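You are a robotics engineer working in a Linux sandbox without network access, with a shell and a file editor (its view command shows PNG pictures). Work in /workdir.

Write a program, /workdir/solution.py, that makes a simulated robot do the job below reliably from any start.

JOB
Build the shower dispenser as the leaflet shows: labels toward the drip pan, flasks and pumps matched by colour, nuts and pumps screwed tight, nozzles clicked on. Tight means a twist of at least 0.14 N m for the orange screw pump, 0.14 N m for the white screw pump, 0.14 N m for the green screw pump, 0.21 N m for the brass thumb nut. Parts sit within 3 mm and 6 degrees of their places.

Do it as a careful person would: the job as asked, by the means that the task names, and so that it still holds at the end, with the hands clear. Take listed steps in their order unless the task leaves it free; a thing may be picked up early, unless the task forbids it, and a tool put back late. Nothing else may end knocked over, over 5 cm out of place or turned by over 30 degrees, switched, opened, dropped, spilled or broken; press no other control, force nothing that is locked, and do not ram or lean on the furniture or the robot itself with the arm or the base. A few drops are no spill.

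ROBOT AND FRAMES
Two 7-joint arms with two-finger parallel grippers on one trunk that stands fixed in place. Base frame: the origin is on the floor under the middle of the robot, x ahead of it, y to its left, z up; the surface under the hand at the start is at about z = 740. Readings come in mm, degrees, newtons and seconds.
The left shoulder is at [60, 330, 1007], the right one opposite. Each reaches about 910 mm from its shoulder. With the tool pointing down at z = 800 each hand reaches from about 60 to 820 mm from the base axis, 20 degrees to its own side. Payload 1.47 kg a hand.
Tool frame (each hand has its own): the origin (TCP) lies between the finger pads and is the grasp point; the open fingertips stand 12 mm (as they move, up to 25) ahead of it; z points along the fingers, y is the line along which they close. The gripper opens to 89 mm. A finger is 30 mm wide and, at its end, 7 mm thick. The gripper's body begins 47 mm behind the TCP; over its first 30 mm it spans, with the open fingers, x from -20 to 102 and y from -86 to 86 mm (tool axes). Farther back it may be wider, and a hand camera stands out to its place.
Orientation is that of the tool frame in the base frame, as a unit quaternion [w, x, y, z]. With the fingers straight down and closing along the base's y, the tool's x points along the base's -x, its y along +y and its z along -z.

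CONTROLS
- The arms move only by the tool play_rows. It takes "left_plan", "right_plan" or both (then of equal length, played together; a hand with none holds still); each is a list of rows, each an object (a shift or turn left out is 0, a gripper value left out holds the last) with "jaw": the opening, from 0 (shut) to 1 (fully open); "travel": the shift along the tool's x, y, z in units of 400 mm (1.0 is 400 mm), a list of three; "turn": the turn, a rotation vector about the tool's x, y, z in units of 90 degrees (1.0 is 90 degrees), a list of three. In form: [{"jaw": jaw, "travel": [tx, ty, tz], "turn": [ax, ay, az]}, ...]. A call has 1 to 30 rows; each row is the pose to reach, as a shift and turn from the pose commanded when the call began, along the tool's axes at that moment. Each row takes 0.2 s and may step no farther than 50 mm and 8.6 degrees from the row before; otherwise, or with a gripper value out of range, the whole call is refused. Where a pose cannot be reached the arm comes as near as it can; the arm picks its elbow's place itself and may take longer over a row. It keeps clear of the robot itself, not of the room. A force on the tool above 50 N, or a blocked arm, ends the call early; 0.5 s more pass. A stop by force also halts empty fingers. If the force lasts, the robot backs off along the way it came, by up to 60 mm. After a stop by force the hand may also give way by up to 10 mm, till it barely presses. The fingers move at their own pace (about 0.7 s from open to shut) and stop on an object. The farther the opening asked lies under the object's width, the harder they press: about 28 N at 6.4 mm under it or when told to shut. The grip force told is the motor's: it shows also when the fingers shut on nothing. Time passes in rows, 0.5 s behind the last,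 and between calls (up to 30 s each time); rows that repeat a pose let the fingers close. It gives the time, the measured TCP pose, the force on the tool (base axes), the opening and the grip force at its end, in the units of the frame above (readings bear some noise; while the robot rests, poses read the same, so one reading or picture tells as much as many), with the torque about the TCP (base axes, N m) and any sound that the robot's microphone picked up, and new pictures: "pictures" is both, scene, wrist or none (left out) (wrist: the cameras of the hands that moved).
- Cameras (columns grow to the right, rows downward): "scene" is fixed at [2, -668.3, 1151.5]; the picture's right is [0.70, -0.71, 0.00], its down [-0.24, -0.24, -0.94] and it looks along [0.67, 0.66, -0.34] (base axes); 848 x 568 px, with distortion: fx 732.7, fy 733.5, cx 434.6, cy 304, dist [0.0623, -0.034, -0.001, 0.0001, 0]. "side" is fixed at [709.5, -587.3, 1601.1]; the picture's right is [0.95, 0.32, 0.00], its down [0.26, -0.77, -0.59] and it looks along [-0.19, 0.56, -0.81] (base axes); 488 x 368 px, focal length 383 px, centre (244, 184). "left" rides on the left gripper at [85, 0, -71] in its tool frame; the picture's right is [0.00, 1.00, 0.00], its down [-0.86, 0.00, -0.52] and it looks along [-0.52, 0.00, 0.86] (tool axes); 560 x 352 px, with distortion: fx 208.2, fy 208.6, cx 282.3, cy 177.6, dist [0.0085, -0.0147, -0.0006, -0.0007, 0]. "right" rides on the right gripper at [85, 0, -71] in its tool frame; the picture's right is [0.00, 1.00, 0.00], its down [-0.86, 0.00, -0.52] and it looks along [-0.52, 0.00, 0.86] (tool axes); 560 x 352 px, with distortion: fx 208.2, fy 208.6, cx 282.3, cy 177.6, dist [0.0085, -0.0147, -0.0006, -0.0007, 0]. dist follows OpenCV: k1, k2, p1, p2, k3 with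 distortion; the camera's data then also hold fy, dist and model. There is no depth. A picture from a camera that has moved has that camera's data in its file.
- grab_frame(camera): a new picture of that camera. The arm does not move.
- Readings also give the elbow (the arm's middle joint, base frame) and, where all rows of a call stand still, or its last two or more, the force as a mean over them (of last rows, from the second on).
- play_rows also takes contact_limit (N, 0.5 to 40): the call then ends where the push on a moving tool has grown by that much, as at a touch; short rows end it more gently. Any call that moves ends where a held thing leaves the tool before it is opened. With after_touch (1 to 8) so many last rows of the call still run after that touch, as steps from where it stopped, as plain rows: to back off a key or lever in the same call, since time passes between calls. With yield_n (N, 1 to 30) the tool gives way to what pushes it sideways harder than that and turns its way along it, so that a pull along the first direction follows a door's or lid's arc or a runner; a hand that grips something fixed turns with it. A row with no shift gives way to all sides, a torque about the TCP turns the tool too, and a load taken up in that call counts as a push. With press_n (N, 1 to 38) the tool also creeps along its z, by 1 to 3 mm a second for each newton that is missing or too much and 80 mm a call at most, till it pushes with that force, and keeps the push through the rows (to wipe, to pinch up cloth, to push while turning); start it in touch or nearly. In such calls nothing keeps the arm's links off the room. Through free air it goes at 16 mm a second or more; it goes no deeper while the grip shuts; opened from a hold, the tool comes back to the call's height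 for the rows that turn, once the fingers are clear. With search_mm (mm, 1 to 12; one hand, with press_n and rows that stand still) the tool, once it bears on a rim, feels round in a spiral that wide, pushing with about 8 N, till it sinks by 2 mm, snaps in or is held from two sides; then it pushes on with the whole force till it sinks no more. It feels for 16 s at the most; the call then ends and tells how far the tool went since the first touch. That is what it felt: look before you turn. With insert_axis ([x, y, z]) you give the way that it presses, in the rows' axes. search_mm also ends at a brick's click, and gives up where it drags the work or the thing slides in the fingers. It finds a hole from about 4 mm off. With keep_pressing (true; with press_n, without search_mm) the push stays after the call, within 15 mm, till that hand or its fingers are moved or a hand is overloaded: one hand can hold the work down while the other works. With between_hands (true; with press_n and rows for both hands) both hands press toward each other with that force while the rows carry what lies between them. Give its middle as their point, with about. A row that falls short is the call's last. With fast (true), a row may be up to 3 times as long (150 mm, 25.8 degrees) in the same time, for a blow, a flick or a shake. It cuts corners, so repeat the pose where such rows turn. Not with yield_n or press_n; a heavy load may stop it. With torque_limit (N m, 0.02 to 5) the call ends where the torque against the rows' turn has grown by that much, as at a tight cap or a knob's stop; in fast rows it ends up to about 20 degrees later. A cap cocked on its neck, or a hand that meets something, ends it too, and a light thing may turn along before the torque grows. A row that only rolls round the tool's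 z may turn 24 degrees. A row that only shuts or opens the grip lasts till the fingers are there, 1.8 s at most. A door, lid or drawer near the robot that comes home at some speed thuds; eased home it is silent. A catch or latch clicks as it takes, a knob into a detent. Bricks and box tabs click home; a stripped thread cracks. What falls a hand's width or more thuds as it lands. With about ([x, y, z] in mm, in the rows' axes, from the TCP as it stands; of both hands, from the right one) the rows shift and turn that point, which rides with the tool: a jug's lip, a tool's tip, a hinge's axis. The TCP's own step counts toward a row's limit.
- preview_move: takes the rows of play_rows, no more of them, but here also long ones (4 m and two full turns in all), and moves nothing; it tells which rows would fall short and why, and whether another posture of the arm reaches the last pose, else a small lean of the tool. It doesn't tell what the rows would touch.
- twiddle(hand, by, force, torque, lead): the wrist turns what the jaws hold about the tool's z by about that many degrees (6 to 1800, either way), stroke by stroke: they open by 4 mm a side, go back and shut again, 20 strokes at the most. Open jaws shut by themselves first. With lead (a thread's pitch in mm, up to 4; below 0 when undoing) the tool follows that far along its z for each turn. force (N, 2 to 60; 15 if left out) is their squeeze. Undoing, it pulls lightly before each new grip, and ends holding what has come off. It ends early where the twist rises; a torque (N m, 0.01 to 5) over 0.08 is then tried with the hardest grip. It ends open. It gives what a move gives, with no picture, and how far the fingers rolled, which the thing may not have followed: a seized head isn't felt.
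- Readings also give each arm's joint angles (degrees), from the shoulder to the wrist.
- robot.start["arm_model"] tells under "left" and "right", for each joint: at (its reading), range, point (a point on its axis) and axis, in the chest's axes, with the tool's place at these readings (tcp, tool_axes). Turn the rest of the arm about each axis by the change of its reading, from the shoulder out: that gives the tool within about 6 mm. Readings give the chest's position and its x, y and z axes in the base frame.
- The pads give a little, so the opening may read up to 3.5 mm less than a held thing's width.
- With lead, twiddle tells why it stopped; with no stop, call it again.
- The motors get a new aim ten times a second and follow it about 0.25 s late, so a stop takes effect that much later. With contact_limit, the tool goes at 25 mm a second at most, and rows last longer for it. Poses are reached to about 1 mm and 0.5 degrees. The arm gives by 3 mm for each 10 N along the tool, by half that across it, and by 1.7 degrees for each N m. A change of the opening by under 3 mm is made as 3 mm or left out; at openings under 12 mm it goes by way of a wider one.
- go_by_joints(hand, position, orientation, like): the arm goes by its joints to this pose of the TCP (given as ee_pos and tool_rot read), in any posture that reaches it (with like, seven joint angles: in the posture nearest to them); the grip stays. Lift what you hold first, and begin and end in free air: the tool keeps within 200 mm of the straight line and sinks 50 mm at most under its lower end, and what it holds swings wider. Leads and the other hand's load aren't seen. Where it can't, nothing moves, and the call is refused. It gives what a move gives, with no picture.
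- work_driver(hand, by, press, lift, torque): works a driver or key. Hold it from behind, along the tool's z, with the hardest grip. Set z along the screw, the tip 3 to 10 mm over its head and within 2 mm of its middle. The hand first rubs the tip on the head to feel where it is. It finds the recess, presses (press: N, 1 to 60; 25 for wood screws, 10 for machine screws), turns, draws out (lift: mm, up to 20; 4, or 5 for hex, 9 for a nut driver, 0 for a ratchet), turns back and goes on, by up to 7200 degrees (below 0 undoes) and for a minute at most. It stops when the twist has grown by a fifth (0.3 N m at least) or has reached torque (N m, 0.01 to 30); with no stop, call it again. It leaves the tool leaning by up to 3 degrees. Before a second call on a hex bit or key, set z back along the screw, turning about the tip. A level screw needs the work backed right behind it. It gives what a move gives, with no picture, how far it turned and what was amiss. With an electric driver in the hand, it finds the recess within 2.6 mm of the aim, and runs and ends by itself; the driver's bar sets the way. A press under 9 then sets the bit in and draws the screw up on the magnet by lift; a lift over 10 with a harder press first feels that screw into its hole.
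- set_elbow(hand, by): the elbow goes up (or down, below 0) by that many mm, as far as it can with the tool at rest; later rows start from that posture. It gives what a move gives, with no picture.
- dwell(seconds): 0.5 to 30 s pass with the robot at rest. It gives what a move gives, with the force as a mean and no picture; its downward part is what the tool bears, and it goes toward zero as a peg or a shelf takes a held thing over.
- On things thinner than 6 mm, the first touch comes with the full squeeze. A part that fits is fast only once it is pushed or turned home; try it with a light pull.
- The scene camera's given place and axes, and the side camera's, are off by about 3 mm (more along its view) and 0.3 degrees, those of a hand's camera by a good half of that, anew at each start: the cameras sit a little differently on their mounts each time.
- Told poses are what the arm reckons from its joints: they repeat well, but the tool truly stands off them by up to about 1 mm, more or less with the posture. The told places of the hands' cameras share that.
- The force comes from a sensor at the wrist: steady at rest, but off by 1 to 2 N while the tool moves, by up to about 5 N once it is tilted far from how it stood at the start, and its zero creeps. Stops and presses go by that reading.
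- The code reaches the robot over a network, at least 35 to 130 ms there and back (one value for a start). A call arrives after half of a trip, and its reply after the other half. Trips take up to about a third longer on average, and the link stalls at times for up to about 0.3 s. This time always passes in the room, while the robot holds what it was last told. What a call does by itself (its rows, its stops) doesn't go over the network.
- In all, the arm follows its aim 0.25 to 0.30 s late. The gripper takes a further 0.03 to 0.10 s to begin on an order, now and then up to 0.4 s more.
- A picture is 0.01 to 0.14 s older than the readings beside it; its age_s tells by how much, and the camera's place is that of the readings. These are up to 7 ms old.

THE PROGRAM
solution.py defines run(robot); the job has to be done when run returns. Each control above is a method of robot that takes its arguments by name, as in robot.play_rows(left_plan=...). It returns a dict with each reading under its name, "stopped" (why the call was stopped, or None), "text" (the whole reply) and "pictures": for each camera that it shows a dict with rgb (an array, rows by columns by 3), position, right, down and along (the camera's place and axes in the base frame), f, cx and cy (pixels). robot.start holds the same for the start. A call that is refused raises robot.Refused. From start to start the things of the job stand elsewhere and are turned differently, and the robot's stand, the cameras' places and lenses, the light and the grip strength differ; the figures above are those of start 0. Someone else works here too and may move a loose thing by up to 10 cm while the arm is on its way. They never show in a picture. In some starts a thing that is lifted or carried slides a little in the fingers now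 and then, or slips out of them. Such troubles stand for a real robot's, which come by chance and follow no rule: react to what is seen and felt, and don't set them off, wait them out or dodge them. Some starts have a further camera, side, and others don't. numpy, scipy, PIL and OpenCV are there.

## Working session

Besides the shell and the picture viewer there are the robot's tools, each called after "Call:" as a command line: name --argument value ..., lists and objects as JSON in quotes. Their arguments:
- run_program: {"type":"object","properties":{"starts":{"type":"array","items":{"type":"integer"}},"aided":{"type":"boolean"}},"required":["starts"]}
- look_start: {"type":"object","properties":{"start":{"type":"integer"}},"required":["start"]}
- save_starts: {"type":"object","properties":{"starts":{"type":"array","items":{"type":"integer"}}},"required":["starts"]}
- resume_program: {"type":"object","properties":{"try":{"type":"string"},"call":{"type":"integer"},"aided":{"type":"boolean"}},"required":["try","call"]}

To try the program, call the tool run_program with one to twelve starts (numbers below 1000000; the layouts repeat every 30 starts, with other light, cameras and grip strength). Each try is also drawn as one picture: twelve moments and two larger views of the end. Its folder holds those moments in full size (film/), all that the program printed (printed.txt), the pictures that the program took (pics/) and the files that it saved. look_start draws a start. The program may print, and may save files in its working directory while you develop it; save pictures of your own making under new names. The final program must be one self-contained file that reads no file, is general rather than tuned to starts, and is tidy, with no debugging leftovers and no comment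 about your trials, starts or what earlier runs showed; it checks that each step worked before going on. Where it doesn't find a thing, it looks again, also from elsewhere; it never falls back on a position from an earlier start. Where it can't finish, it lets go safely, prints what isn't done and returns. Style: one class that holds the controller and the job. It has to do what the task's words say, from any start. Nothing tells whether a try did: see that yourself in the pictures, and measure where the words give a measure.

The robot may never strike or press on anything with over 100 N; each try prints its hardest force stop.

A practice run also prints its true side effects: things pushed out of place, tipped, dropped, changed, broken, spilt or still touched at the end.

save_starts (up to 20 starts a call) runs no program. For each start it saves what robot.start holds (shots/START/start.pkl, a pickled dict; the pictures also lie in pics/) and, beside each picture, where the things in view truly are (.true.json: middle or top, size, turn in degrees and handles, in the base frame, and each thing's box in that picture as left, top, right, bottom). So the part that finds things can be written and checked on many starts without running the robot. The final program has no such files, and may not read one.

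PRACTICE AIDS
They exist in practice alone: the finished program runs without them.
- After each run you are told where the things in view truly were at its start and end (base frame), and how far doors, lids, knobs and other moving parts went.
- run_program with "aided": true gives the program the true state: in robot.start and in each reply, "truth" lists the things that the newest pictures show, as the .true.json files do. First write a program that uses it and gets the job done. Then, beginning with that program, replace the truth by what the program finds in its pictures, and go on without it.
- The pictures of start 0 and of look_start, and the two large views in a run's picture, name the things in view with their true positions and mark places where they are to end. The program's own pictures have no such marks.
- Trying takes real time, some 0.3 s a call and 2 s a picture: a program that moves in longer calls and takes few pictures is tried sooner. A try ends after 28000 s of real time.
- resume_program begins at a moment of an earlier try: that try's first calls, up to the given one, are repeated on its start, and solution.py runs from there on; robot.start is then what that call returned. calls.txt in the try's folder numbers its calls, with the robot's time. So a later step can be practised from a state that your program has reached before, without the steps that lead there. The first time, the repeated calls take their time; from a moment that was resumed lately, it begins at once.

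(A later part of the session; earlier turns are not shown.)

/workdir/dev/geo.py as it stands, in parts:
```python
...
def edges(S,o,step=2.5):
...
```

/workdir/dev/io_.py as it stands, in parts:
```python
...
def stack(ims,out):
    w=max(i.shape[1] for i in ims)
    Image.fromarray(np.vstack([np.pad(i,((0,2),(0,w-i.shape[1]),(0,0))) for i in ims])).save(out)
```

View /workdir/v/a.png

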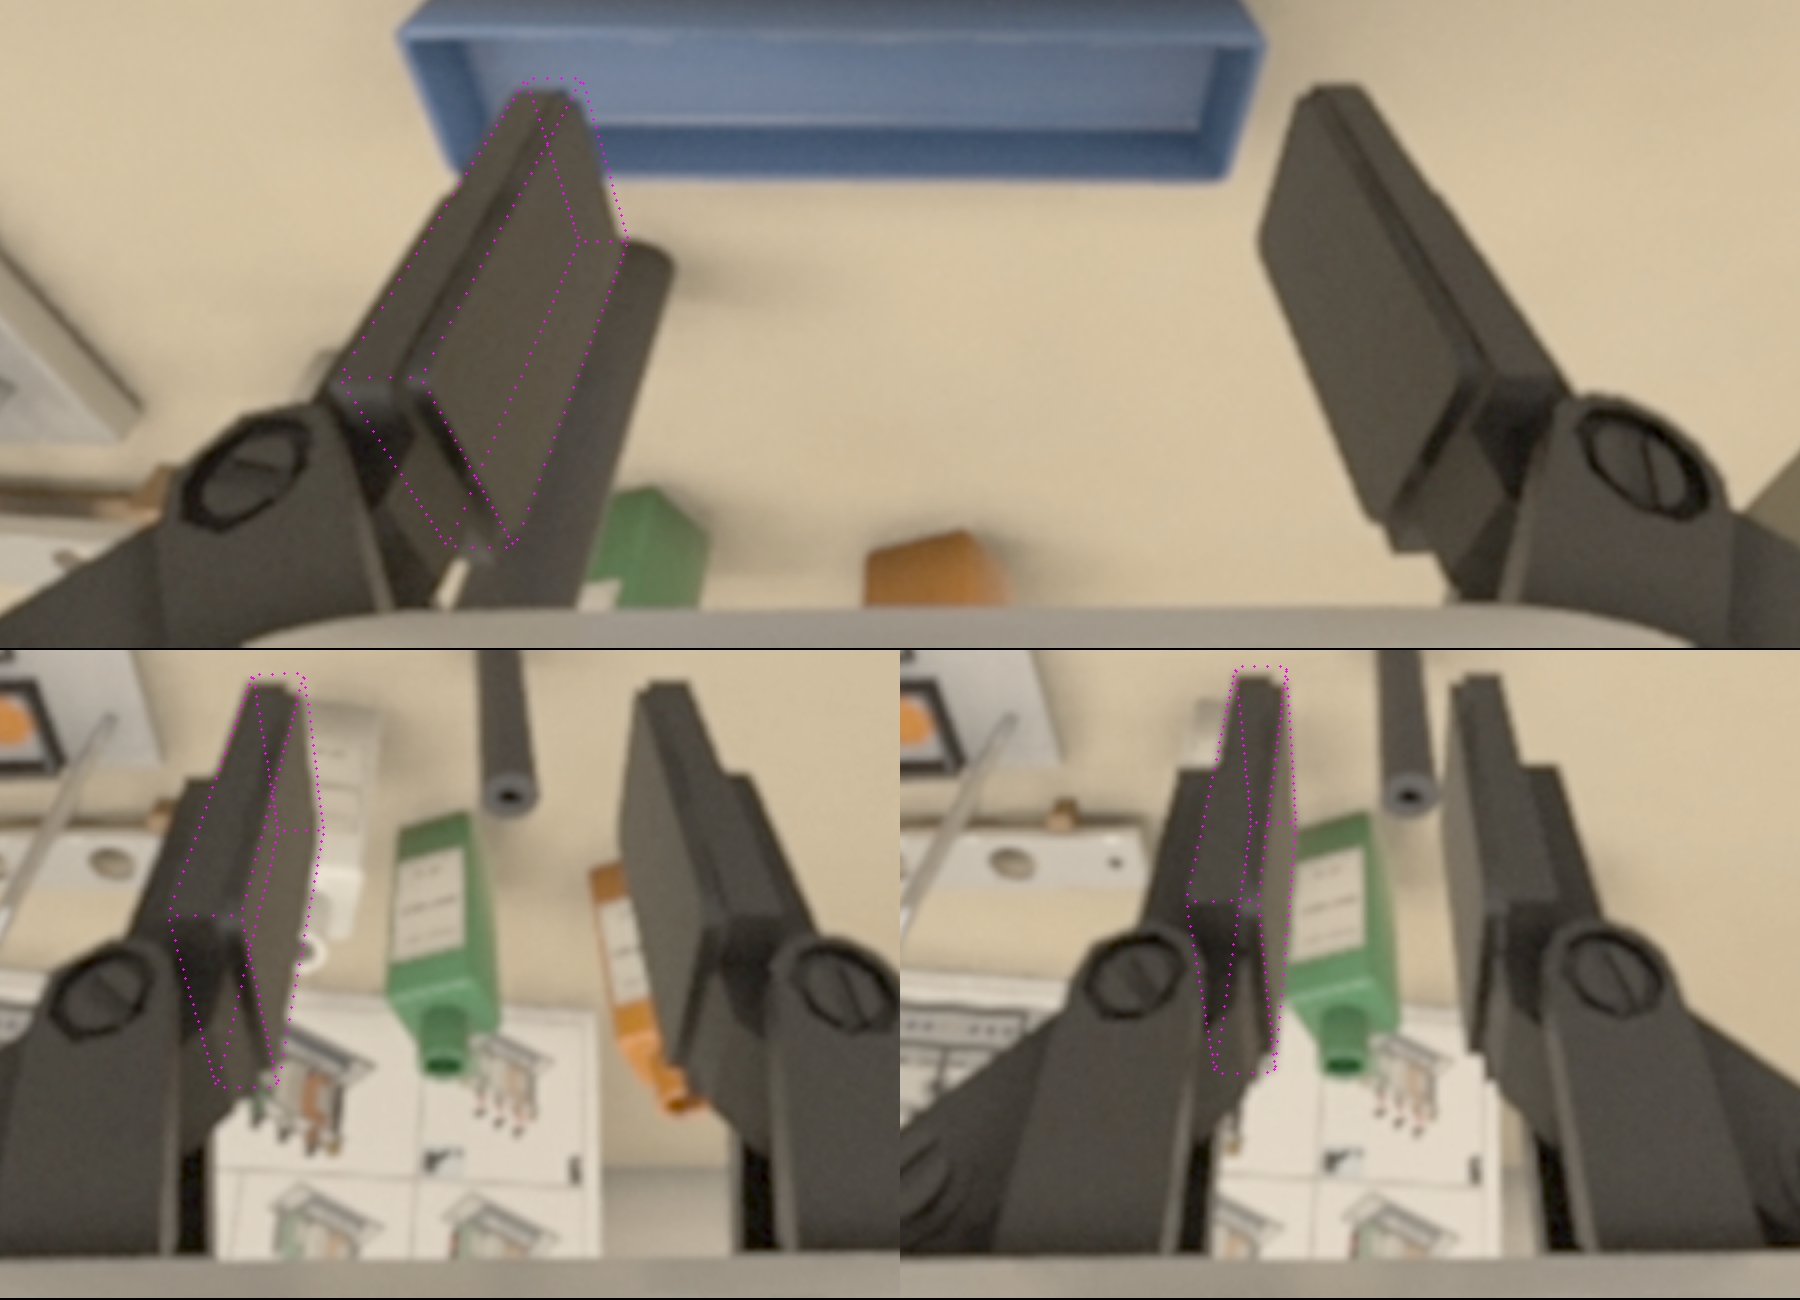

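```bash
cd /workdir; cat > dev/vis.py <<'E'
"""Builds the shower dispenser in the order of its leaflet.

The parts are found with the hand cameras: first by colour, then exactly by laying the edges
of their known shapes onto the pictures. Each part is looked at again before it is gripped,
in the hand, and in its place. Lengths are in mm, angles in degrees, poses are 4 x 4 matrices.
"""
import itertools
from types import SimpleNamespace as Record

import cv2
import numpy as np
from scipy import ndimage
from scipy.spatial.transform import Rotation

# ---------------------------------------------------------------------------------- poses

UP = np.array([0.0, 0.0, 1.0])


def pose(x=0.0, y=0.0, z=0.0, yaw=0.0):
    return twist([x, y, z, 0, 0, yaw])


def twist(step):
    """The pose made of a shift and a rotation vector."""
    result = np.eye(4)
    result[:3, :3] = Rotation.from_rotvec(step[3:], degrees=True).as_matrix()
    result[:3, 3] = step[:3]
    return result


def step_of(frame):
    return np.r_[frame[:3, 3], Rotation.from_matrix(frame[:3, :3]).as_rotvec(degrees=True)]


def inverse(frame):
    return np.linalg.inv(frame)


def carry(frame, points):
    return np.asarray(points, float) @ frame[:3, :3].T + frame[:3, 3]


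def unit(vectors):
    return vectors / (np.linalg.norm(vectors, axis=-1, keepdims=True) + 1e-12)


def wrap(angle, period=360):
    return (angle + period / 2) % period - period / 2


def yaw_of(frame):
    return np.degrees(np.arctan2(frame[1, 0], frame[0, 0]))


def tilt_of(frame):
    return np.degrees(np.arccos(np.clip(frame[2, 2], -1, 1)))


# --------------------------------------------------------------------------------- shapes
# A shape is a list of upright blocks and rods in the part's frame, whose origin is the middle
# of its foot. On the built dispenser x points from the drip pan to the flasks. Colours are
# given as ratios to the colour of the table.

COLOURS = {
    "black": (0.27, 0.29, 0.33), "steel": (1.1, 1.2, 1.42), "white": (1.05, 1.13, 1.27),
    "blue": (0.3, 0.5, 1.0), "orange": (1.0, 0.58, 0.25), "green": (0.33, 0.66, 0.5),
    "brass": (1.0, 0.82, 0.25), "wood": (0.85, 0.68, 0.55), "hole": (0.16, 0.16, 0.16),
}
ROUND, MIDDLE, HALF, COLOUR, BEVEL = 0, slice(1, 4), slice(4, 7), slice(7, 10), 10
PLATE, FLASK_X, FLASK_PITCH, PAN_X, POST_Y = 12.0, 28.0, 68.0, -34.1, 122.0
SHOULDER, NECK_TOP, SLEEVE_TOP, POST_TOP, TUBE = 105.3, 127.0, 106.0, 138.0, 71.5


def block(x, y, low, high, depth, width, colour, bevel=0.0):
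    return [(0, x, y, (low + high) / 2, depth / 2, width / 2, (high - low) / 2,
             *np.log(COLOURS[colour]), bevel)]


def rod(x, y, low, high, diameter, colour, bevel=0.0):
    return [(1, *block(x, y, low, high, diameter, diameter, colour, bevel)[0][1:])]


def spots(x, ys, height, diameter, colour="hole"):
    return sum((rod(x, y, height, height + 0.05, diameter, colour) for y in ys), [])


def walls(x, y, high, depth, width, wall):
    return sum((block(x + side * (depth + wall) / 2, y, PLATE, high, wall, width + 2 * wall, "black")
                + block(x, y + side * (width + wall) / 2, PLATE, high, depth, wall, "black")
                for side in (-1, 1)), [])


def shape_of(kind, colour):
    pockets, posts = (-FLASK_PITCH, 0, FLASK_PITCH), (-POST_Y, POST_Y)
    return np.array({
        "base": block(-0.8, 0, 0, PLATE, 125, 280, "steel", 1) + walls(PAN_X, 0, 17, 44, 172, 2.6)
        + sum((walls(FLASK_X, y, 25.4, 46, 46, 3.4) for y in pockets), [])
        + sum((rod(FLASK_X, y, PLATE, POST_TOP, 8.2, "steel") for y in posts), []),
        "pan": block(0, 0, 0, 20, 42, 170, "blue", 2),
        "grid": block(0, 0, 12.7, 14.7, 33, 161, "steel") + block(0, 0, 0, 12.7, 28, 150, "steel")
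        + block(0, 0, 14.7, 30, 5.5, 26, "steel") + spots(0, (-68, -48, -28, 28, 48, 68), 14.7, 9.2),
        "flask": block(0, 0, 0, SHOULDER, 44, 44, colour, 4.5)
        + rod(0, 0, SHOULDER, NECK_TOP, 23.4, colour) + spots(0, [0], NECK_TOP, 17.4),
        "sleeve": rod(0, 0, 0, SLEEVE_TOP, 22, "black"),
        "yoke": block(0, 0, 0, 6, 38, 272, "steel") + spots(0, pockets, 6, 26) + spots(0, posts, 6, 8.8),
        "nut": rod(0, 0, 0, 20, 28, "brass", 1),
        "pump": rod(0, 0, 0, 18, 32.3, colour, 2.5) + rod(0, 0, 18, 24.5, 14.6, "black")
        + rod(0, 0, 24.5, 34.5, 8, "white") + rod(0, 0, -TUBE, 0, 5, "white"),
        "nozzle": rod(0, 0, 0, 18, 22.2, "black") + block(-25, 0, 11.5, 17, 30, 7.4, "black", 1),
        "rack": block(0, 0, 0, 4, 60, 190, "wood") + block(0, 0, 73, 81.3, 44, 190, "wood")
        + block(0, 89, 4, 73, 44, 12, "wood") + block(0, -89, 4, 73, 44, 12, "wood"),
    }[kind], float)


def new_part(kind, colour, place):
    return Record(kind=kind, colour=colour, shape=shape_of(kind, colour), pose=place)


def fingertip(opening):
    """How far the fingertips stand ahead of the TCP: the fingers swing on 55 mm links."""
    return np.sqrt(55 ** 2 - (opening / 2 - 9) ** 2) - 30.0


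def gripper_shape(opening):
    """The two pads first, then the rest of the fingers, the body and the camera."""
    tip, pad = fingertip(opening), opening / 2
    fingers = [(0, pad + 3.5, tip - 39, tip - 0.3, 30, 7, "black", 0.3),
               (0, pad + 9.5, tip - 39, tip - 7, 17, 7, "black"),
               (0, pad + 11, tip - 52, tip - 39, 31, 16, "black"),
               (0, pad / 2 + 26, -95, tip - 47, 32, pad + 32, "black")]
    solids = [block(x, side * y, *rest) for x, y, *rest in fingers for side in (-1, 1)]
    solids += [block(0, 0, -160, -71, 76, 104, "steel"), block(70, 0, -115, -72, 66, 36, "black")]
    return np.array(sum(solids, []))


# ------------------------------------------------------------------------------- pictures

MOUNT = np.array([[0, -0.8556, -0.5176, 85], [1, 0, 0, 0], [0, -0.5176, 0.8556, -71], [0, 0, 0, 1]])
TONES = np.array([[0.2, 0.2, 0.2], [0.7, 0, -0.7], [-0.41, 0.82, -0.41]])
SAMPLE = 0.25  # pixels between the samples across an edge


def project(view, points):
    """Pixels of points given in the camera's frame."""
    lens = view.lens
    k1, k2, p1, p2, k3 = lens.get("dist", np.zeros(5))
    x, y = (np.clip(points[..., i] / np.maximum(points[..., 2], 1), -1.8, 1.8) for i in (0, 1))
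    r = x * x + y * y
    scale = 1 + r * (k1 + r * (k2 + r * k3))
    u = lens["f"] * (x * scale + 2 * p1 * x * y + p2 * (r + 2 * x * x)) + lens["cx"]
    v = lens.get("fy", lens["f"]) * (y * scale + p1 * (r + 2 * y * y) + 2 * p2 * x * y) + lens["cy"]
    return np.stack([u, v], -1) - 0.5


def in_picture(view, points, border=3):
    pixels = project(view, points)
    size = np.array(view.image.shape[1::-1])
    return (points[..., 2] > 25) & ((pixels > border) & (pixels < size - 1 - border)).all(-1)


def pick_pixels(image, pixels, smooth=cv2.INTER_LINEAR):
    return cv2.remap(image, pixels.astype(np.float32), None, smooth, borderMode=cv2.BORDER_REPLICATE)


def cast(things, eye, rays):
    """Depth, colour and (thing, solid) number of what rays from the eye meet first."""
    depth, colour = np.full(len(rays), 1e9), np.zeros((len(rays), 3))
    owner = np.full((len(rays), 2), -1)
    for number, thing in enumerate(things):
        shape, local = thing.shape, inverse(thing.pose)
        start, half = carry(local, eye) - shape[:, MIDDLE], shape[:, HALF]
        way = rays @ local[:3, :3].T + 1e-9
        along = -way @ start.T
        near = np.flatnonzero(((start ** 2).sum(1) - along ** 2 < (half ** 2).sum(1)).any(1))
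        if not len(near):
            continue
        way = way[near, None]
        walls_at = np.sort([(-half - start) / way, (half - start) / way], axis=0)
        a, b = (way[..., :2] ** 2).sum(-1), (way[..., :2] * start[:, :2]).sum(-1)
        root = np.sqrt(np.maximum(b * b - a * ((start[:, :2] ** 2).sum(-1) - half[:, 0] ** 2), 0))
        is_rod = shape[:, ROUND] > 0
        enter = np.maximum(walls_at[0, ..., 2], np.where(is_rod, (-b - root) / a, walls_at[0, ..., :2].max(-1)))
        leave = np.minimum(walls_at[1, ..., 2], np.where(is_rod, (-b + root) / a, walls_at[1, ..., :2].min(-1)))
        hits = np.where((enter < leave) & (enter > 0), enter, np.inf)
        first = hits.min(1) < depth[near]
        solid, near = hits.argmin(1)[first], near[first]
        depth[near], colour[near] = hits.min(1)[first], shape[solid, COLOUR]
        owner[near, 0], owner[near, 1] = number, solid
    return depth, colour, owner


def edge_points(shape, eye, spacing):
    """Solid number, place (in half sizes) and direction of points along a shape's edges."""
    found = []
    for number, solid in enumerate(shape):
        half, lines = solid[HALF], []
        if solid[ROUND]:
            angle = np.linspace(0, 2 * np.pi, max(12, int(2 * np.pi * half[0] / spacing)), endpoint=False)
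            cos, sin, zero = np.cos(angle), np.sin(angle), 0 * angle
            for level in (-1, 1) if half[2] > 0.5 else (1,):
                found.append(np.c_[zero + number, cos, sin, zero + level, -sin, cos, zero])
            x, y = eye[:2] - solid[1:3]
            if np.hypot(x, y) > 1.05 * half[0]:
                rims = np.arctan2(y, x) + np.array([-1, 1]) * np.arccos(half[0] / np.hypot(x, y))
                lines = [(2, (np.cos(rim), np.sin(rim), 0)) for rim in rims]
        else:
            lines = [(axis, np.insert(corner, axis, 0))
                     for axis in range(3) for corner in itertools.product((-1, 1), repeat=2)]
        for axis, middle in lines:
            count = int(2 * (half[axis] - solid[BEVEL]) / spacing)
            line = np.tile(np.r_[number, middle, np.eye(3)[axis]], (count, 1))
            line[:, 1 + axis] = ((2 * np.arange(count) + 1 - count) * spacing / 2) / half[axis]
            found.append(line)
    found = np.vstack(found)
    return found[:, 0].astype(int), found[:, 1:4], found[:, 4:]


def trace(view, part, others, span):
    """Looks for the part's visible edges within span pixels of where its pose puts them.

    For each edge point it gives the strength of the edges found across it, where the strongest
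    lies, and by how many pixels the point moves for a shift or turn of the part.
    """
    camera = view.tool @ view.mount
    local = inverse(camera) @ part.pose
    eye = inverse(local)[:3, 3]
    spacing = np.clip(np.linalg.norm(eye - part.shape[0, MIDDLE]) / 80, 1.2, 5)
    number, place, tangent = edge_points(part.shape, eye, spacing)
    solid = part.shape[number]
    point = solid[:, MIDDLE] + place * solid[:, HALF]
    outward, ray = place * (1 - abs(tangent)), unit(point - eye)
    outward[solid[:, ROUND] > 0] = place[solid[:, ROUND] > 0]
    normal = np.cross(ray, tangent)
    keep = in_picture(view, carry(local, point)) & (np.linalg.norm(normal, axis=1) > 0.25)
    normal = unit(normal) * np.sign((normal * outward).sum(1, keepdims=True) + 1e-9)

    # An edge counts where the model shows one clear change of colour, away from the fingers.
    things = [part] + [other for other in others if other is not part]
    if part.kind != "gripper":
        things.append(Record(shape=gripper_shape(view.opening), pose=view.tool))
    rays = unit(ray + np.array([-0.001, 0.001, -0.011, 0.011])[:, None, None] * normal)
    depth, colour, owner = (found.reshape(4, len(ray), -1) for found in
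                            cast(things, camera[:3, 3], rays.reshape(-1, 3) @ part.pose[:3, :3].T))
    change = (colour[1] - colour[0]) @ TONES.T
    keep &= (owner[0, :, 0] == 0) & (owner[0, :, 1] == number) & (depth[1, :, 0] > depth[0, :, 0] - 4)
    keep &= (np.linalg.norm(change, axis=1) > 0.05) & (abs(colour[:2] - colour[2:]).sum((0, 2)) < 0.01)
    keep &= number < 2 if part.kind == "gripper" else (owner[3, :, 0] != len(things) - 1)
    if not keep.any():
        return None
    bevel = solid[:, [BEVEL]] * ((solid[:, [ROUND]] == 0) | (tangent[:, 2:] == 0))
    point += bevel * (normal - outward) * ((normal * outward).min(1, keepdims=True) > -0.05)
    point, tangent, normal, change = point[keep], tangent[keep], normal[keep], change[keep]

    pixel = project(view, carry(local, point))
    moves = np.stack([project(view, carry(local, point + 0.1 * axis)) - pixel for axis in np.eye(3)], -1) * 10
    across = unit(np.einsum("nij,nj->ni", moves, tangent)[:, ::-1] * [-1, 1])
    slope = np.einsum("ni,nij->nj", across, moves)
    side = np.sign((slope * normal).sum(1, keepdims=True))
    across, slope = across * side, slope * side

    offsets = np.arange(-span - 1, span + 1.01, SAMPLE)
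    profile = pick_pixels(view.image, pixel[:, None] + offsets[:, None] * across[:, None], cv2.INTER_CUBIC)
    tones = np.log(profile.clip(0) + 8) @ TONES.T
    rise = np.linalg.norm(profile[:, 8:] - profile[:, :-8], axis=-1)
    likeness = (unit(tones[:, 8:] - tones[:, :-8]) * unit(change)[:, None]).sum(-1).clip(0)
    before, here, after = rise[:, :-2], rise[:, 1:-1], rise[:, 2:]
    strength = (here * likeness[:, 1:-1]) * ((here > before) & (here >= after))
    offset = offsets[5:-5] + SAMPLE * (0.5 * (before - after) / np.minimum(before - 2 * here + after, -1e-6))
    best = np.arange(len(point)), (strength * (1 - 0.5 * (offsets[5:-5] / span) ** 2)).argmax(1)
    strength = strength ** 2 / (strength ** 2 + 14 ** 2)
    return Record(strength=strength, offset=offset[best].clip(-span, span), weight=strength[best],
                  lever=np.c_[slope, np.radians(np.cross(point, slope))], pixel=pixel)


def sweep(strength, lever):
    """The step, within two units of each freedom, that brings the most edge points onto edges."""
    chance = np.random.default_rng(0)
    best, rows = np.zeros(lever.shape[1]), np.arange(len(lever))
    for size, blur in ((2.0, 1.6), (0.7, 1.0), (0.25, 0.6)):
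        gain = ndimage.gaussian_filter1d(strength, blur / SAMPLE, axis=1, mode="constant") * blur / SAMPLE * 2.5
        gain = np.pad(gain.clip(0, 1), ((0, 0), (1, 1)))
        steps = best + size * chance.uniform(-1, 1, (1500, len(best))) * (np.arange(1500) > 0)[:, None]
        column = np.rint(steps @ lever.T / SAMPLE + (gain.shape[1] - 1) / 2).astype(int)
        score = gain[rows, column.clip(0, gain.shape[1] - 1)].mean(1) - 0.003 * (steps ** 2).sum(1)
        best = steps[score.argmax()]
    return best


def settle(lever, offset, weight, taken, slack):
    """A robust least squares step; the steps taken so far are pulled gently back to zero."""
    step = np.zeros(len(taken))
    for _ in range(8):
        trust = weight / (1 + ((offset - lever @ step) / slack) ** 2) ** 2
        step = np.linalg.solve(lever.T @ (lever * trust[:, None]) + np.eye(len(taken)),
                               lever.T @ (trust * offset) - taken)
    return step


def gather(traces, name):
    return np.concatenate([getattr(found, name) for found in traces])


def fit(part, views, others, freedoms):
    """Moves the part's pose onto its edges in the views and tells how well it fits, 0 to 1.

    Each row of freedoms is a shift and turn in the part's frame, as large as is likely.
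    """
    freedoms = np.atleast_2d(freedoms).astype(float)
    freedoms = freedoms[abs(freedoms).sum(1) > 0]
    start, taken, span = part.pose, np.zeros(len(freedoms)), 2
    for stage in ("size", "sweep", 3, 2, 1.5):
        traces = [found for view in views if (found := trace(view, part, others, span))]
        if sum(len(found.offset) for found in traces) < 12:
            part.pose = start
            return 0.0
        lever, offset, weight = gather(traces, "lever") @ freedoms.T, gather(traces, "offset"), gather(traces, "weight")
        if stage == "size":
            span = int(np.clip(2 * np.percentile(np.linalg.norm(lever, axis=1), 80) + 2, 3, 30))
            continue
        if stage == "sweep":
            thin = slice(None, None, 1 + len(lever) // 500)
            step, span = sweep(gather(traces, "strength")[thin], lever[thin]), 3
        else:
            step, span = settle(lever, offset, weight, taken, stage / 2), 2
        taken += step
        part.pose = start @ twist(taken @ freedoms)
    return float(np.mean(weight * (abs(offset - lever @ step) < 0.9)))


def calibrate(views, base, others):
    """Where one hand's camera truly sits, from its views of the base and of its own fingers."""
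    loose, base_loose = np.diag([3, 3, 3, 0.25, 0.25, 0.25]), np.diag([3, 3, 1.5, 0.05, 0.05, 1])
    taken, start, to_camera = np.zeros(12), base.pose, pose(*MOUNT[:3, 3])
    for span, with_base in ((12, False), (6, False), (3, False), (5, True), (3, True), (2, True), (1.5, True)):
        rows = []
        for view in views:
            hand = Record(kind="gripper", shape=gripper_shape(view.opening), pose=view.tool)
            for part, share in ((hand, 0.3), (base, 1.0))[:1 + with_base]:
                if found := trace(view, part, others, span):
                    frame = inverse(part.pose) @ view.tool @ to_camera
                    slope = found.lever[:, :3]
                    turn = found.lever[:, 3:] - np.radians(np.cross(frame[:3, 3], slope))
                    lever = np.c_[-np.c_[slope @ frame[:3, :3], turn @ frame[:3, :3]] @ loose,
                                  found.lever @ base_loose * (part is base)]
                    rows.append(Record(lever=lever, offset=found.offset, weight=share * found.weight))
        taken += settle(gather(rows, "lever"), gather(rows, "offset"), gather(rows, "weight"), taken, span / 2)
        base.pose = start @ twist(taken[6:] @ base_loose)
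        mount = to_camera @ twist(taken[:6] @ loose) @ inverse(to_camera) @ MOUNT
        for view in views:
            view.mount = mount
    return mount
E
cat > dev/vis2.py <<'E'


# ------------------------------------------------------------------------ search by colour

TABLE_Z, CELL = 740.0, 2.5
AREA = np.stack(np.meshgrid(np.arange(320, 890, CELL), np.arange(-600, 600, CELL), indexing="ij"), -1)
# Per kind: the heights at which its outline is looked for, and the period of its symmetry.
OUTLINES = {
    "base": ([15], 360), "pan": ([16], 180), "grid": ([14], 180), "yoke": ([5], 180),
    "flask": ([15, 60, 100], 90), "sleeve": ([10, 50, 100], 0), "nut": ([12], 0),
    "pump": ([12], 0), "nozzle": ([14], 360),
}


def colour_masks(view):
    """Which pixels show which colour, and under None which are not hidden by the hand."""
    if view.masks is None:
        camera = view.tool @ view.mount
        floor = carry(inverse(camera), np.c_[AREA[30:190:4, ::4].reshape(-1, 2), np.full(40 * 120, TABLE_Z)])
        floor = floor[in_picture(view, floor)]
        logs = np.log(view.image.clip(0) + 4)
        table = pick_pixels(logs, project(view, floor)[None])[0]
        table = table[table.mean(1) > np.percentile(table.mean(1), 30)]
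        red, green, blue = np.moveaxis(logs, -1, 0)
        light = logs.mean(-1) - np.median(table.mean(1))
        u = red - green - np.median(table[:, 0] - table[:, 1])
        v = green - blue - np.median(table[:, 1] - table[:, 2])
        pale = (light > -0.6) & (-0.2 < u) & (-0.3 < v) & (u + v < -0.085)
        free = np.ones(light.shape, np.uint8)
        free[-22:] = 0
        corners = np.array(list(itertools.product((-1, 1), repeat=3)))
        for solid in gripper_shape(view.opening)[:8]:
            outline = project(view, carry(inverse(view.mount), solid[MIDDLE] + corners * (solid[HALF] + 2)))
            cv2.fillConvexPoly(free, cv2.convexHull(outline.astype(np.int32)), 0)
        masks = {"black": (light < -0.65) & (abs(u) < 0.25) & (abs(v) < 0.35), "steel": pale, "white": pale,
                 "orange": (u > 0.33) & (v > 0.25), "brass": (0 < u) & (u < 0.33) & (v > 0.45),
                 "green": (u < -0.3) & (v > -0.08), "blue": (u < -0.2) & (v < -0.25), None: free}
        view.masks = {name: (mask * free).astype(np.float32) for name, mask in masks.items()}
    return view.masks


def colour_layer(views, colour, height):
    """For each cell of a level plane, the share of the views that show the colour there."""
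    total, votes = 0.0, 1e-6
    for view in views:
        if height not in view.layers:
            points = carry(inverse(view.tool @ view.mount), np.dstack([AREA, np.full(AREA.shape[:2], height)]))
            pixels = project(view, points).astype(np.float32)
            weight = in_picture(view, points) * (300 / np.linalg.norm(points, axis=-1).clip(200)) ** 3
            view.layers[height] = pixels, weight.astype(np.float32)
        pixels, weight = view.layers[height]
        masks = colour_masks(view)
        total = total + weight * pick_pixels(masks[colour], pixels)
        votes = votes + weight * pick_pixels(masks[None], pixels)
    return (total / (votes + 0.05)).astype(np.float32)


def distance_to(shape, points):
    """Distance of points in a shape's frame from its surface, below zero inside."""
    away = abs(points[..., None, :] - shape[:, MIDDLE])
    out = away - shape[:, HALF]
    radial = np.hypot(away[..., 0], away[..., 1]) - shape[:, 4]
    out[..., :2] = np.where(shape[:, [ROUND]] > 0, np.stack([radial, 0 * radial - 1e3], -1), out[..., :2])
    return (np.linalg.norm(out.clip(0), axis=-1) + out.max(-1).clip(None, 0)).min(-1)


def likely_places(part, views, foot, taken, count):
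    """Upright poses at which the part's colour has the part's outline, the best first."""
    heights, period = OUTLINES[part.kind]
    solids = part.shape[(part.shape[:, COLOUR] == np.log(COLOURS[part.colour])).all(1)].copy()
    size = int(np.linalg.norm(abs(solids[:, 1:3]) + solids[:, 4:6], axis=1).max() / CELL) + 5
    cells = np.stack(np.meshgrid(*[np.arange(-size, size + 1) * CELL] * 2, [0], indexing="ij"), -1)[:, :, 0]
    layer = np.mean([colour_layer(views, part.colour, TABLE_Z + foot + height) for height in heights], 0)
    solids = solids[abs(solids[:, 3] - heights[0]) <= solids[:, 6]]
    solids[:, 6] = 1e3
    yaws = np.arange(-period / 2, period / 2, 5 if size > 30 else 15) if period else np.zeros(1)
    scores = []
    for yaw in yaws:
        gap = distance_to(solids, carry(pose(yaw=-yaw), cells))
        inside, around = gap < 0.5, (gap > 3) & (gap < 11)
        scores.append(cv2.filter2D(layer, -1, (inside / inside.sum() - around / around.sum()).astype(np.float32)))
    score, turn = np.max(scores, 0), yaws[np.argmax(scores, 0)]
    for other in taken:
        points = carry(inverse(other.pose), np.dstack([AREA, np.full(score.shape, TABLE_Z)]))
        low, high = (other.shape[0, MIDDLE] + side * (other.shape[0, HALF] + 6) for side in (-1, 1))
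        score[((points > low) & (points < high))[..., :2].all(-1)] = 0
    places = []
    while len(places) < count and score.max() > 0.12:
        cell = np.unravel_index(score.argmax(), score.shape)
        places.append((float(score[cell]), pose(*AREA[cell], TABLE_Z + foot, turn[cell])))
        score[np.linalg.norm(AREA - AREA[cell], axis=-1) < 22 + size * CELL / 4] = 0
    return places


def on_table(part, shift=4.0):
    """The freedoms of a part that stands upright."""
    length = np.linalg.norm(abs(part.shape[:, 1:3]) + part.shape[:, 4:6], axis=1).max()
    return np.diag([shift, shift, 0, 0, 0, min(12, 70 * shift / length) if OUTLINES[part.kind][1] else 0])


def views_of(part, views, count):
    """The views that show the part from nearest."""
    def distance(view):
        middle = carry(inverse(view.tool @ view.mount) @ part.pose, part.shape[0, MIDDLE])
        if not in_picture(view, middle, 12):
            return 1e9
        free = pick_pixels(colour_masks(view)[None], project(view, middle)[None, None]).item()
        return np.linalg.norm(middle) + 300 * (1 - free)
    return [view for view in sorted(views, key=distance)[:count] if distance(view) < 1e9]


def search(part, views, others, foot=0.0):
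    """Looks for the part all over the table; gives it the best pose and tells how well that fits."""
    places, best = likely_places(part, views, foot, others, 3), (0.0, 0.0, part.pose)
    for score, part.pose in places:
        if score > 0.5 * places[0][0]:
            quality = fit(part, views_of(part, views, 4), others, on_table(part))
            best = max(best, (quality * score, quality, part.pose), key=lambda found: found[0])
    part.pose = best[2]
    return best[1]


def label_marks(flask, views, others):
    """For each side of the flask, how much print the views show on it (nan where none sees it)."""
    across, height = np.meshgrid(np.arange(-13, 13.1, 1.0), np.arange(30, 90.1, 1.0))
    marks = []
    for side in range(4):
        face, found = flask.pose @ pose(yaw=90 * side), []
        points = carry(face, np.dstack([0 * across - 22, across, height]))
        for view in views:
            camera = view.tool @ view.mount
            rays = points - camera[:3, 3]
            local = carry(inverse(camera), points)
            sharpness = unit(rays[30, 13]) @ face[:3, 0] / np.linalg.norm(rays[30, 13])
            if sharpness > 1 / 900 and in_picture(view, local).all():
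                hand = Record(shape=gripper_shape(view.opening), pose=view.tool)
                things = [flask, hand] + [other for other in others if other is not flask]
                seen = cast(things, camera[:3, 3], unit(rays.reshape(-1, 3)))[2][:, 0].reshape(height.shape) == 0
                rows = ndimage.binary_erosion(seen[:, 4:-4].all(1), iterations=3, border_value=1)
                if rows.mean() > 0.6:
                    shade = np.log(pick_pixels(view.image, project(view, local))[:, 7:-7].mean((1, 2)) + 4)
                    found.append((sharpness, np.std((shade - ndimage.gaussian_filter1d(shade, 5, mode="nearest"))[rows])))
        marks.append(max(found)[1] if found else np.nan)
    return np.array(marks)
E
cat > dev/off.py <<'E'
import pickle,json,glob,time,sys
exec(open('dev/vis.py').read()+open('dev/vis2.py').read())
from io_ import stack
np.set_printoptions(suppress=True,linewidth=200,precision=2)
def mkview(r,h,mount=MOUNT):
    p=r['pictures'][h];tool=np.eye(4);tool[:3,:3]=Rotation.from_matrix(np.array([p['right'],p['down'],p['along']]).T@MOUNT[:3,:3].T).as_matrix();tool[:3,3]=r[h+'_ee_pos']
    return Record(image=cv2.GaussianBlur(p['rgb'].astype('f4'),(0,0),.6),lens=p,tool=tool,mount=mount,opening=r[h+'_grip_width'],hand=h,masks=None,layers={})
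def truth(s):
    al={}
    for f in glob.glob(f'shots/{s%30}/pics/*.true.json'):
        for t in json.load(open(f))['things']: al[(t['name'],tuple(t['centre']))]=t
    out=[]
    for t in al.values():
        k=[k for k in OUTLINES if k in t['name']][-1] if 'yoke' not in t['name'] else 'yoke'
        x,y,z=t['centre'];a=t['yaw']+90
        if k=='nozzle': x+=14.5*np.cos(np.radians(a));y+=14.5*np.sin(np.radians(a))
        out.append((k,x,y,a))
    return out
def draw(view,parts,sc=2):
    im=cv2.resize(view.image.clip(0,255).astype('u1'),None,fx=sc,fy=sc,interpolation=cv2.INTER_CUBIC)
    for p in parts:
        t=trace(view,p,parts,2)
        if t:
            for u,o,w in zip(t.pixel,t.offset,t.weight): cv2.circle(im,tuple(np.round(u*sc+(sc-1)/2).astype(int)),1,(0,255,255) if abs(o)<.9 and w>.3 else (255,0,255),-1)
    return im
E
cat > dev/tsurvey.py <<'E'
exec(open('dev/off.py').read())
for d in sorted(glob.glob('runs/005_start*')):
    s=int(d.split('start')[1])
    if len(sys.argv)>1 and str(s) not in sys.argv[1:]: continue
    t0=time.time();V=[mkview(r,h) for n,k,r in pickle.load(open(d+'/log.pkl','rb')) for h in r['pictures']]
    base=new_part('base','black',np.eye(4));q=search(base,V,[]);o=f'{s}: '
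    for h in('left','right'):
        m=calibrate([v for v in V if v.hand==h],base,[]);o+=f'{step_of(pose(*-MOUNT[:3,3])@m@inverse(MOUNT)@pose(*MOUNT[:3,3]))} {np.r_[base.pose[:3,3],yaw_of(base.pose)]} '
    for v in V: v.layers={};v.masks=None
    print(o);P=[base];o=f'   base {q:.2f} '
    for k,c,foot in[('flask','orange',0),('flask','green',0),('sleeve','black',0),('sleeve','black',0),('pan','blue',0),('yoke','steel',16),('grid','steel',0),('flask','white',0),('nut','brass',0),('nut','brass',0),('pump','orange',81.3),('pump','green',81.3),('pump','white',81.3)]+[('nozzle','black',0)]*3:
        p=new_part(k,c,np.eye(4));q=search(p,V,P,foot);P.append(p)
        e=min([(np.hypot(x-p.pose[0,3],y-p.pose[1,3]),a) for kk,x,y,a in truth(s) if kk==k]);per=OUTLINES[k][1]
        o+=f"{k[:3]} {q:.2f}/{e[0]:.1f}"+(f"/{wrap(yaw_of(p.pose)-e[1],per):.0f} " if per else ' ')
    print(o,f't={time.time()-t0:.0f}');print('   ',[np.round(100*label_marks(p,V,P),1).tolist() for p in P if p.kind=='flask'])
    pickle.dump((P,[v.mount for v in V]),open(d+'/parts.pkl','wb'))
E
python3 dev/tsurvey.py
```

```text
0: [-3.48 -1.41  3.6  -0.21  0.14  0.14] [601.32 -39.98 737.95   2.16] [-1.5  -1.92  0.59  0.07  0.26  0.22] [600.99 -40.09 738.26   2.06] 
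   base 0.48 fla 0.51/2.5/4 fla 0.19/16.4/-24 sle 0.96/0.8 sle 0.71/0.9 pan 0.52/1.4/0 yok 0.70/1.1/-0 gri 0.57/1.0/-0 fla 0.50/0.3/1 nut 0.71/71.9 nut 0.55/1.1 pum 0.56/0.7 pum 0.48/0.7 pum 0.56/1.0 noz 0.87/0.9/0 noz 0.92/0.1/-0 noz 0.90/0.6/-0  t=20
    [[nan, 5.6, nan, nan], [5.2, 0.5, nan, nan], [3.2, 0.4, nan, nan]]
1: [ 0.73  0.31 -1.42  0.14  0.16 -0.14] [538.41 -42.52 737.93   0.92] [ 0.09  0.4   3.06 -0.16  0.02  0.12] [537.87 -42.88 738.73   0.62] 
   base 0.48 fla 0.30/7.9/-18 fla 0.59/2.1/4 sle 0.90/1.1 sle 0.80/0.6 pan 0.62/0.9/0 yok 0.72/1.7/-0 gri 0.57/0.6/-0 fla 0.38/1.6/1 nut 0.68/125.0 nut 0.67/0.8 pum 0.52/1.5 pum 0.49/1.3 pum 0.52/1.8 noz 0.94/1.7/-0 noz 0.80/1.7/0 noz 0.94/1.1/-0  t=19
    [[nan, 0.3, nan, nan], [4.5, 0.4, nan, nan], [3.6, 0.5, nan, nan]]
12: [-0.34  2.72  2.68 -0.02  0.36  0.06] [554.34  20.67 739.37  -8.65] [-0.03  0.36  0.89  0.1   0.13  0.02] [554.16  21.06 738.42  -8.66] 
   base 0.36 fla 0.45/0.6/1 fla 0.59/0.7/3 sle 0.86/0.7 sle 0.94/1.0 pan 0.73/2.4/-0 yok 0.81/0.5/-0 gri 0.61/0.8/-0 fla 0.57/0.1/1 nut 0.87/70.6 nut 0.78/1.2 pum 0.55/0.2 pum 0.58/0.2 pum 0.61/0.2 noz 0.92/0.4/0 noz 0.95/0.6/-0 noz 0.92/0.6/-0  t=19
    [[5.8, 0.2, nan, nan], [7.6, 0.5, nan, nan], [5.4, 0.5, nan, nan]]
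14: [-0.68 -0.42  0.74 -0.14  0.08  0.01] [541.2  -32.89 738.14   1.14] [ 0.09  0.14  0.25 -0.08  0.24  0.24] [540.88 -33.56 738.57   1.02] 
   base 0.61 fla 0.75/0.5/1 fla 0.57/1.0/-1 sle 0.96/0.8 sle 0.87/1.1 pan 0.67/1.0/0 yok 0.75/1.6/-0 gri 0.59/0.5/-1 fla 0.48/1.5/-1 nut 0.82/91.0 nut 0.69/1.0 pum 0.58/1.4 pum 0.46/1.3 pum 0.57/1.5 noz 0.92/1.4/-1 noz 0.90/0.9/-0 noz 0.88/1.2/-1  t=19
    [[4.5, 1.1, nan, nan], [6.5, 0.7, nan, nan], [4.3, 0.5, nan, nan]]
16: [-1.99  1.98  3.24  0.22  0.07 -0.42] [594.58  22.4  738.44   2.34] [-1.33  1.6   3.57  0.13  0.25  0.15] [594.31  21.16 737.67   2.04] 
   base 0.47 fla 0.41/2.1/-10 fla 0.55/0.9/-1 sle 0.94/0.6 sle 0.91/0.2 pan 0.69/0.5/0 yok 0.63/1.1/0 gri 0.57/0.2/-1 fla 0.57/0.7/-0 nut 0.70/1.0 nut 0.61/108.4 pum 0.45/2.3 pum 0.42/2.1 pum 0.46/2.8 noz 0.78/2.4/-0 noz 0.80/1.9/-0 noz 0.70/2.0/0  t=19
    [[5.5, 0.5, nan, nan], [9.8, 0.0, nan, nan], [4.5, 0.5, nan, nan]]
2: [-1.16  0.9   2.74  0.16  0.1  -0.25] [579.71 -25.73 737.98 -10.27] [ 0.16  0.4  -1.14  0.16  0.15  0.11] [578.85 -26.14 737.27 -10.47] 
   base 0.56 fla 0.58/0.7/-0 fla 0.52/2.0/1 sle 0.96/0.9 sle 0.90/0.6 pan 0.59/1.3/0 yok 0.58/1.3/0 gri 0.58/1.0/-1 fla 0.54/1.4/1 nut 0.63/111.0 nut 0.60/1.4 pum 0.45/1.9 pum 0.43/1.8 pum 0.49/2.2 noz 0.77/2.5/1 noz 0.73/1.3/-1 noz 0.70/1.7/-1  t=18
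    [[5.9, 1.1, nan, nan], [7.6, 1.0, nan, nan], [5.4, 0.6, nan, nan]]
20: [ 1.44 -1.02 -0.17  0.03  0.39  0.08] [545.25  -9.24 738.2   -0.85] [-3.21 -0.34  4.91 -0.1   0.06  0.11] [545.76  -9.56 739.15  -0.99] 
   base 0.40 fla 0.48/0.7/2 fla 0.46/2.4/8 sle 0.90/0.4 sle 0.78/0.2 pan 0.56/0.8/0 yok 0.70/0.6/-0 gri 0.59/1.0/0 fla 0.52/0.6/-0 nut 0.84/154.5 nut 0.69/0.5 pum 0.54/0.9 pum 0.58/0.8 pum 0.55/0.9 noz 0.95/0.6/0 noz 0.93/0.3/-0 noz 0.88/0.2/-0  t=18
    [[4.8, 0.4, nan, nan], [6.0, 0.5, nan, nan], [2.8, 0.6, nan, nan]]
23: [-2.14  1.02  3.14  0.04  0.17 -0.09] [562.44 -44.39 738.34  -9.33] [ 0.54 -0.59 -1.19 -0.04 -0.03 -0.18] [563.3  -43.41 739.26  -9.32] 
   base 0.52 fla 0.71/0.4/1 fla 0.28/1.7/-29 sle 0.94/0.5 sle 0.86/1.0 pan 0.71/0.5/-0 yok 0.64/1.0/-0 gri 0.59/1.4/0 fla 0.32/0.3/1 nut 0.81/59.8 nut 0.78/2.4 pum 0.53/0.8 pum 0.49/0.7 pum 0.59/0.9 noz 0.92/0.8/-0 noz 0.87/1.3/-0 noz 0.81/1.4/0  t=18
    [[4.7, 1.0, nan, nan], [5.6, 1.0, nan, nan], [0.5, 3.8, 0.5, nan]]
24: [-0.11  0.3  -1.63 -0.03  0.04  0.07] [565.33 -48.04 737.95  -7.01] [0.52 2.36 1.29 0.26 0.1  0.07] [564.7  -48.56 738.26  -7.2 ] 
   base 0.45 fla 0.55/1.8/-1 fla 0.71/1.3/-1 sle 0.94/0.7 sle 0.72/0.7 pan 0.61/1.1/0 yok 0.68/2.1/-0 gri 0.62/0.5/0 fla 0.28/0.8/0 nut 0.76/1.1 nut 0.73/67.6 pum 0.51/1.9 pum 0.47/1.6 pum 0.56/2.2 noz 0.88/1.9/0 noz 0.90/1.7/0 noz 0.87/1.7/0  t=18
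    [[7.5, 0.8, nan, nan], [10.7, 0.9, nan, nan], [4.0, 0.5, nan, 0.5]]
28: [ 0.51 -0.21 -0.48  0.08  0.15 -0.03] [570.56 -38.46 738.29  10.23] [ 1.39  0.42  0.07  0.06  0.16 -0.05] [570.73 -38.01 738.3   10.14] 
   base 0.53 fla 0.73/0.1/1 fla 0.58/1.2/1 sle 0.97/0.1 sle 0.94/1.2 pan 0.64/1.2/0 yok 0.80/0.8/0 gri 0.62/0.6/-0 fla 0.48/1.1/0 nut 0.76/85.3 nut 0.77/1.3 pum 0.53/0.3 pum 0.52/0.3 pum 0.55/0.5 noz 0.90/0.1/-1 noz 0.89/0.7/-0 noz 0.83/0.4/-1  t=18
    [[4.4, 0.6, nan, nan], [7.5, 0.5, nan, nan], [3.9, 0.6, nan, nan]]
3: [-2.    0.07  2.56 -0.07 -0.    0.08] [587.79 -30.7  738.51  10.53] [-0.58  0.03  2.06  0.05  0.33  0.03] [587.39 -30.21 738.2   10.53] 
   base 0.52 fla 0.67/0.8/1 fla 0.45/1.1/1 sle 0.95/0.1 sle 0.94/0.5 pan 0.71/0.3/0 yok 0.75/0.5/0 gri 0.72/0.9/0 fla 0.70/0.6/-0 nut 0.75/78.9 nut 0.66/1.5 pum 0.51/0.7 pum 0.52/0.6 pum 0.52/1.0 noz 0.85/1.3/-0 noz 0.85/0.9/-1 noz 0.79/1.3/-1  t=19
    [[nan, 6.8, 1.1, nan], [nan, 1.0, nan, nan], [4.9, nan, nan, nan]]
9: [-1.76 -0.19  2.52 -0.02  0.16 -0.05] [573.44  -2.01 738.16  14.91] [-1.97  0.53  1.94 -0.08  0.26  0.26] [574.24  -2.5  738.26  14.49] 
   base 0.66 fla 0.50/0.9/2 fla 0.28/5.3/23 sle 0.88/0.7 sle 0.92/1.3 pan 0.53/0.1/0 yok 0.66/0.7/-0 gri 0.55/1.2/-0 fla 0.56/1.3/0 nut 0.71/1.0 nut 0.73/101.6 pum 0.56/0.8 pum 0.50/0.7 pum 0.55/1.0 noz 0.92/1.7/-0 noz 0.92/0.9/-1 noz 0.87/0.4/-0  t=19
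    [[4.1, 0.9, nan, nan], [6.1, 1.3, nan, nan], [nan, 0.5, nan, nan]]
```

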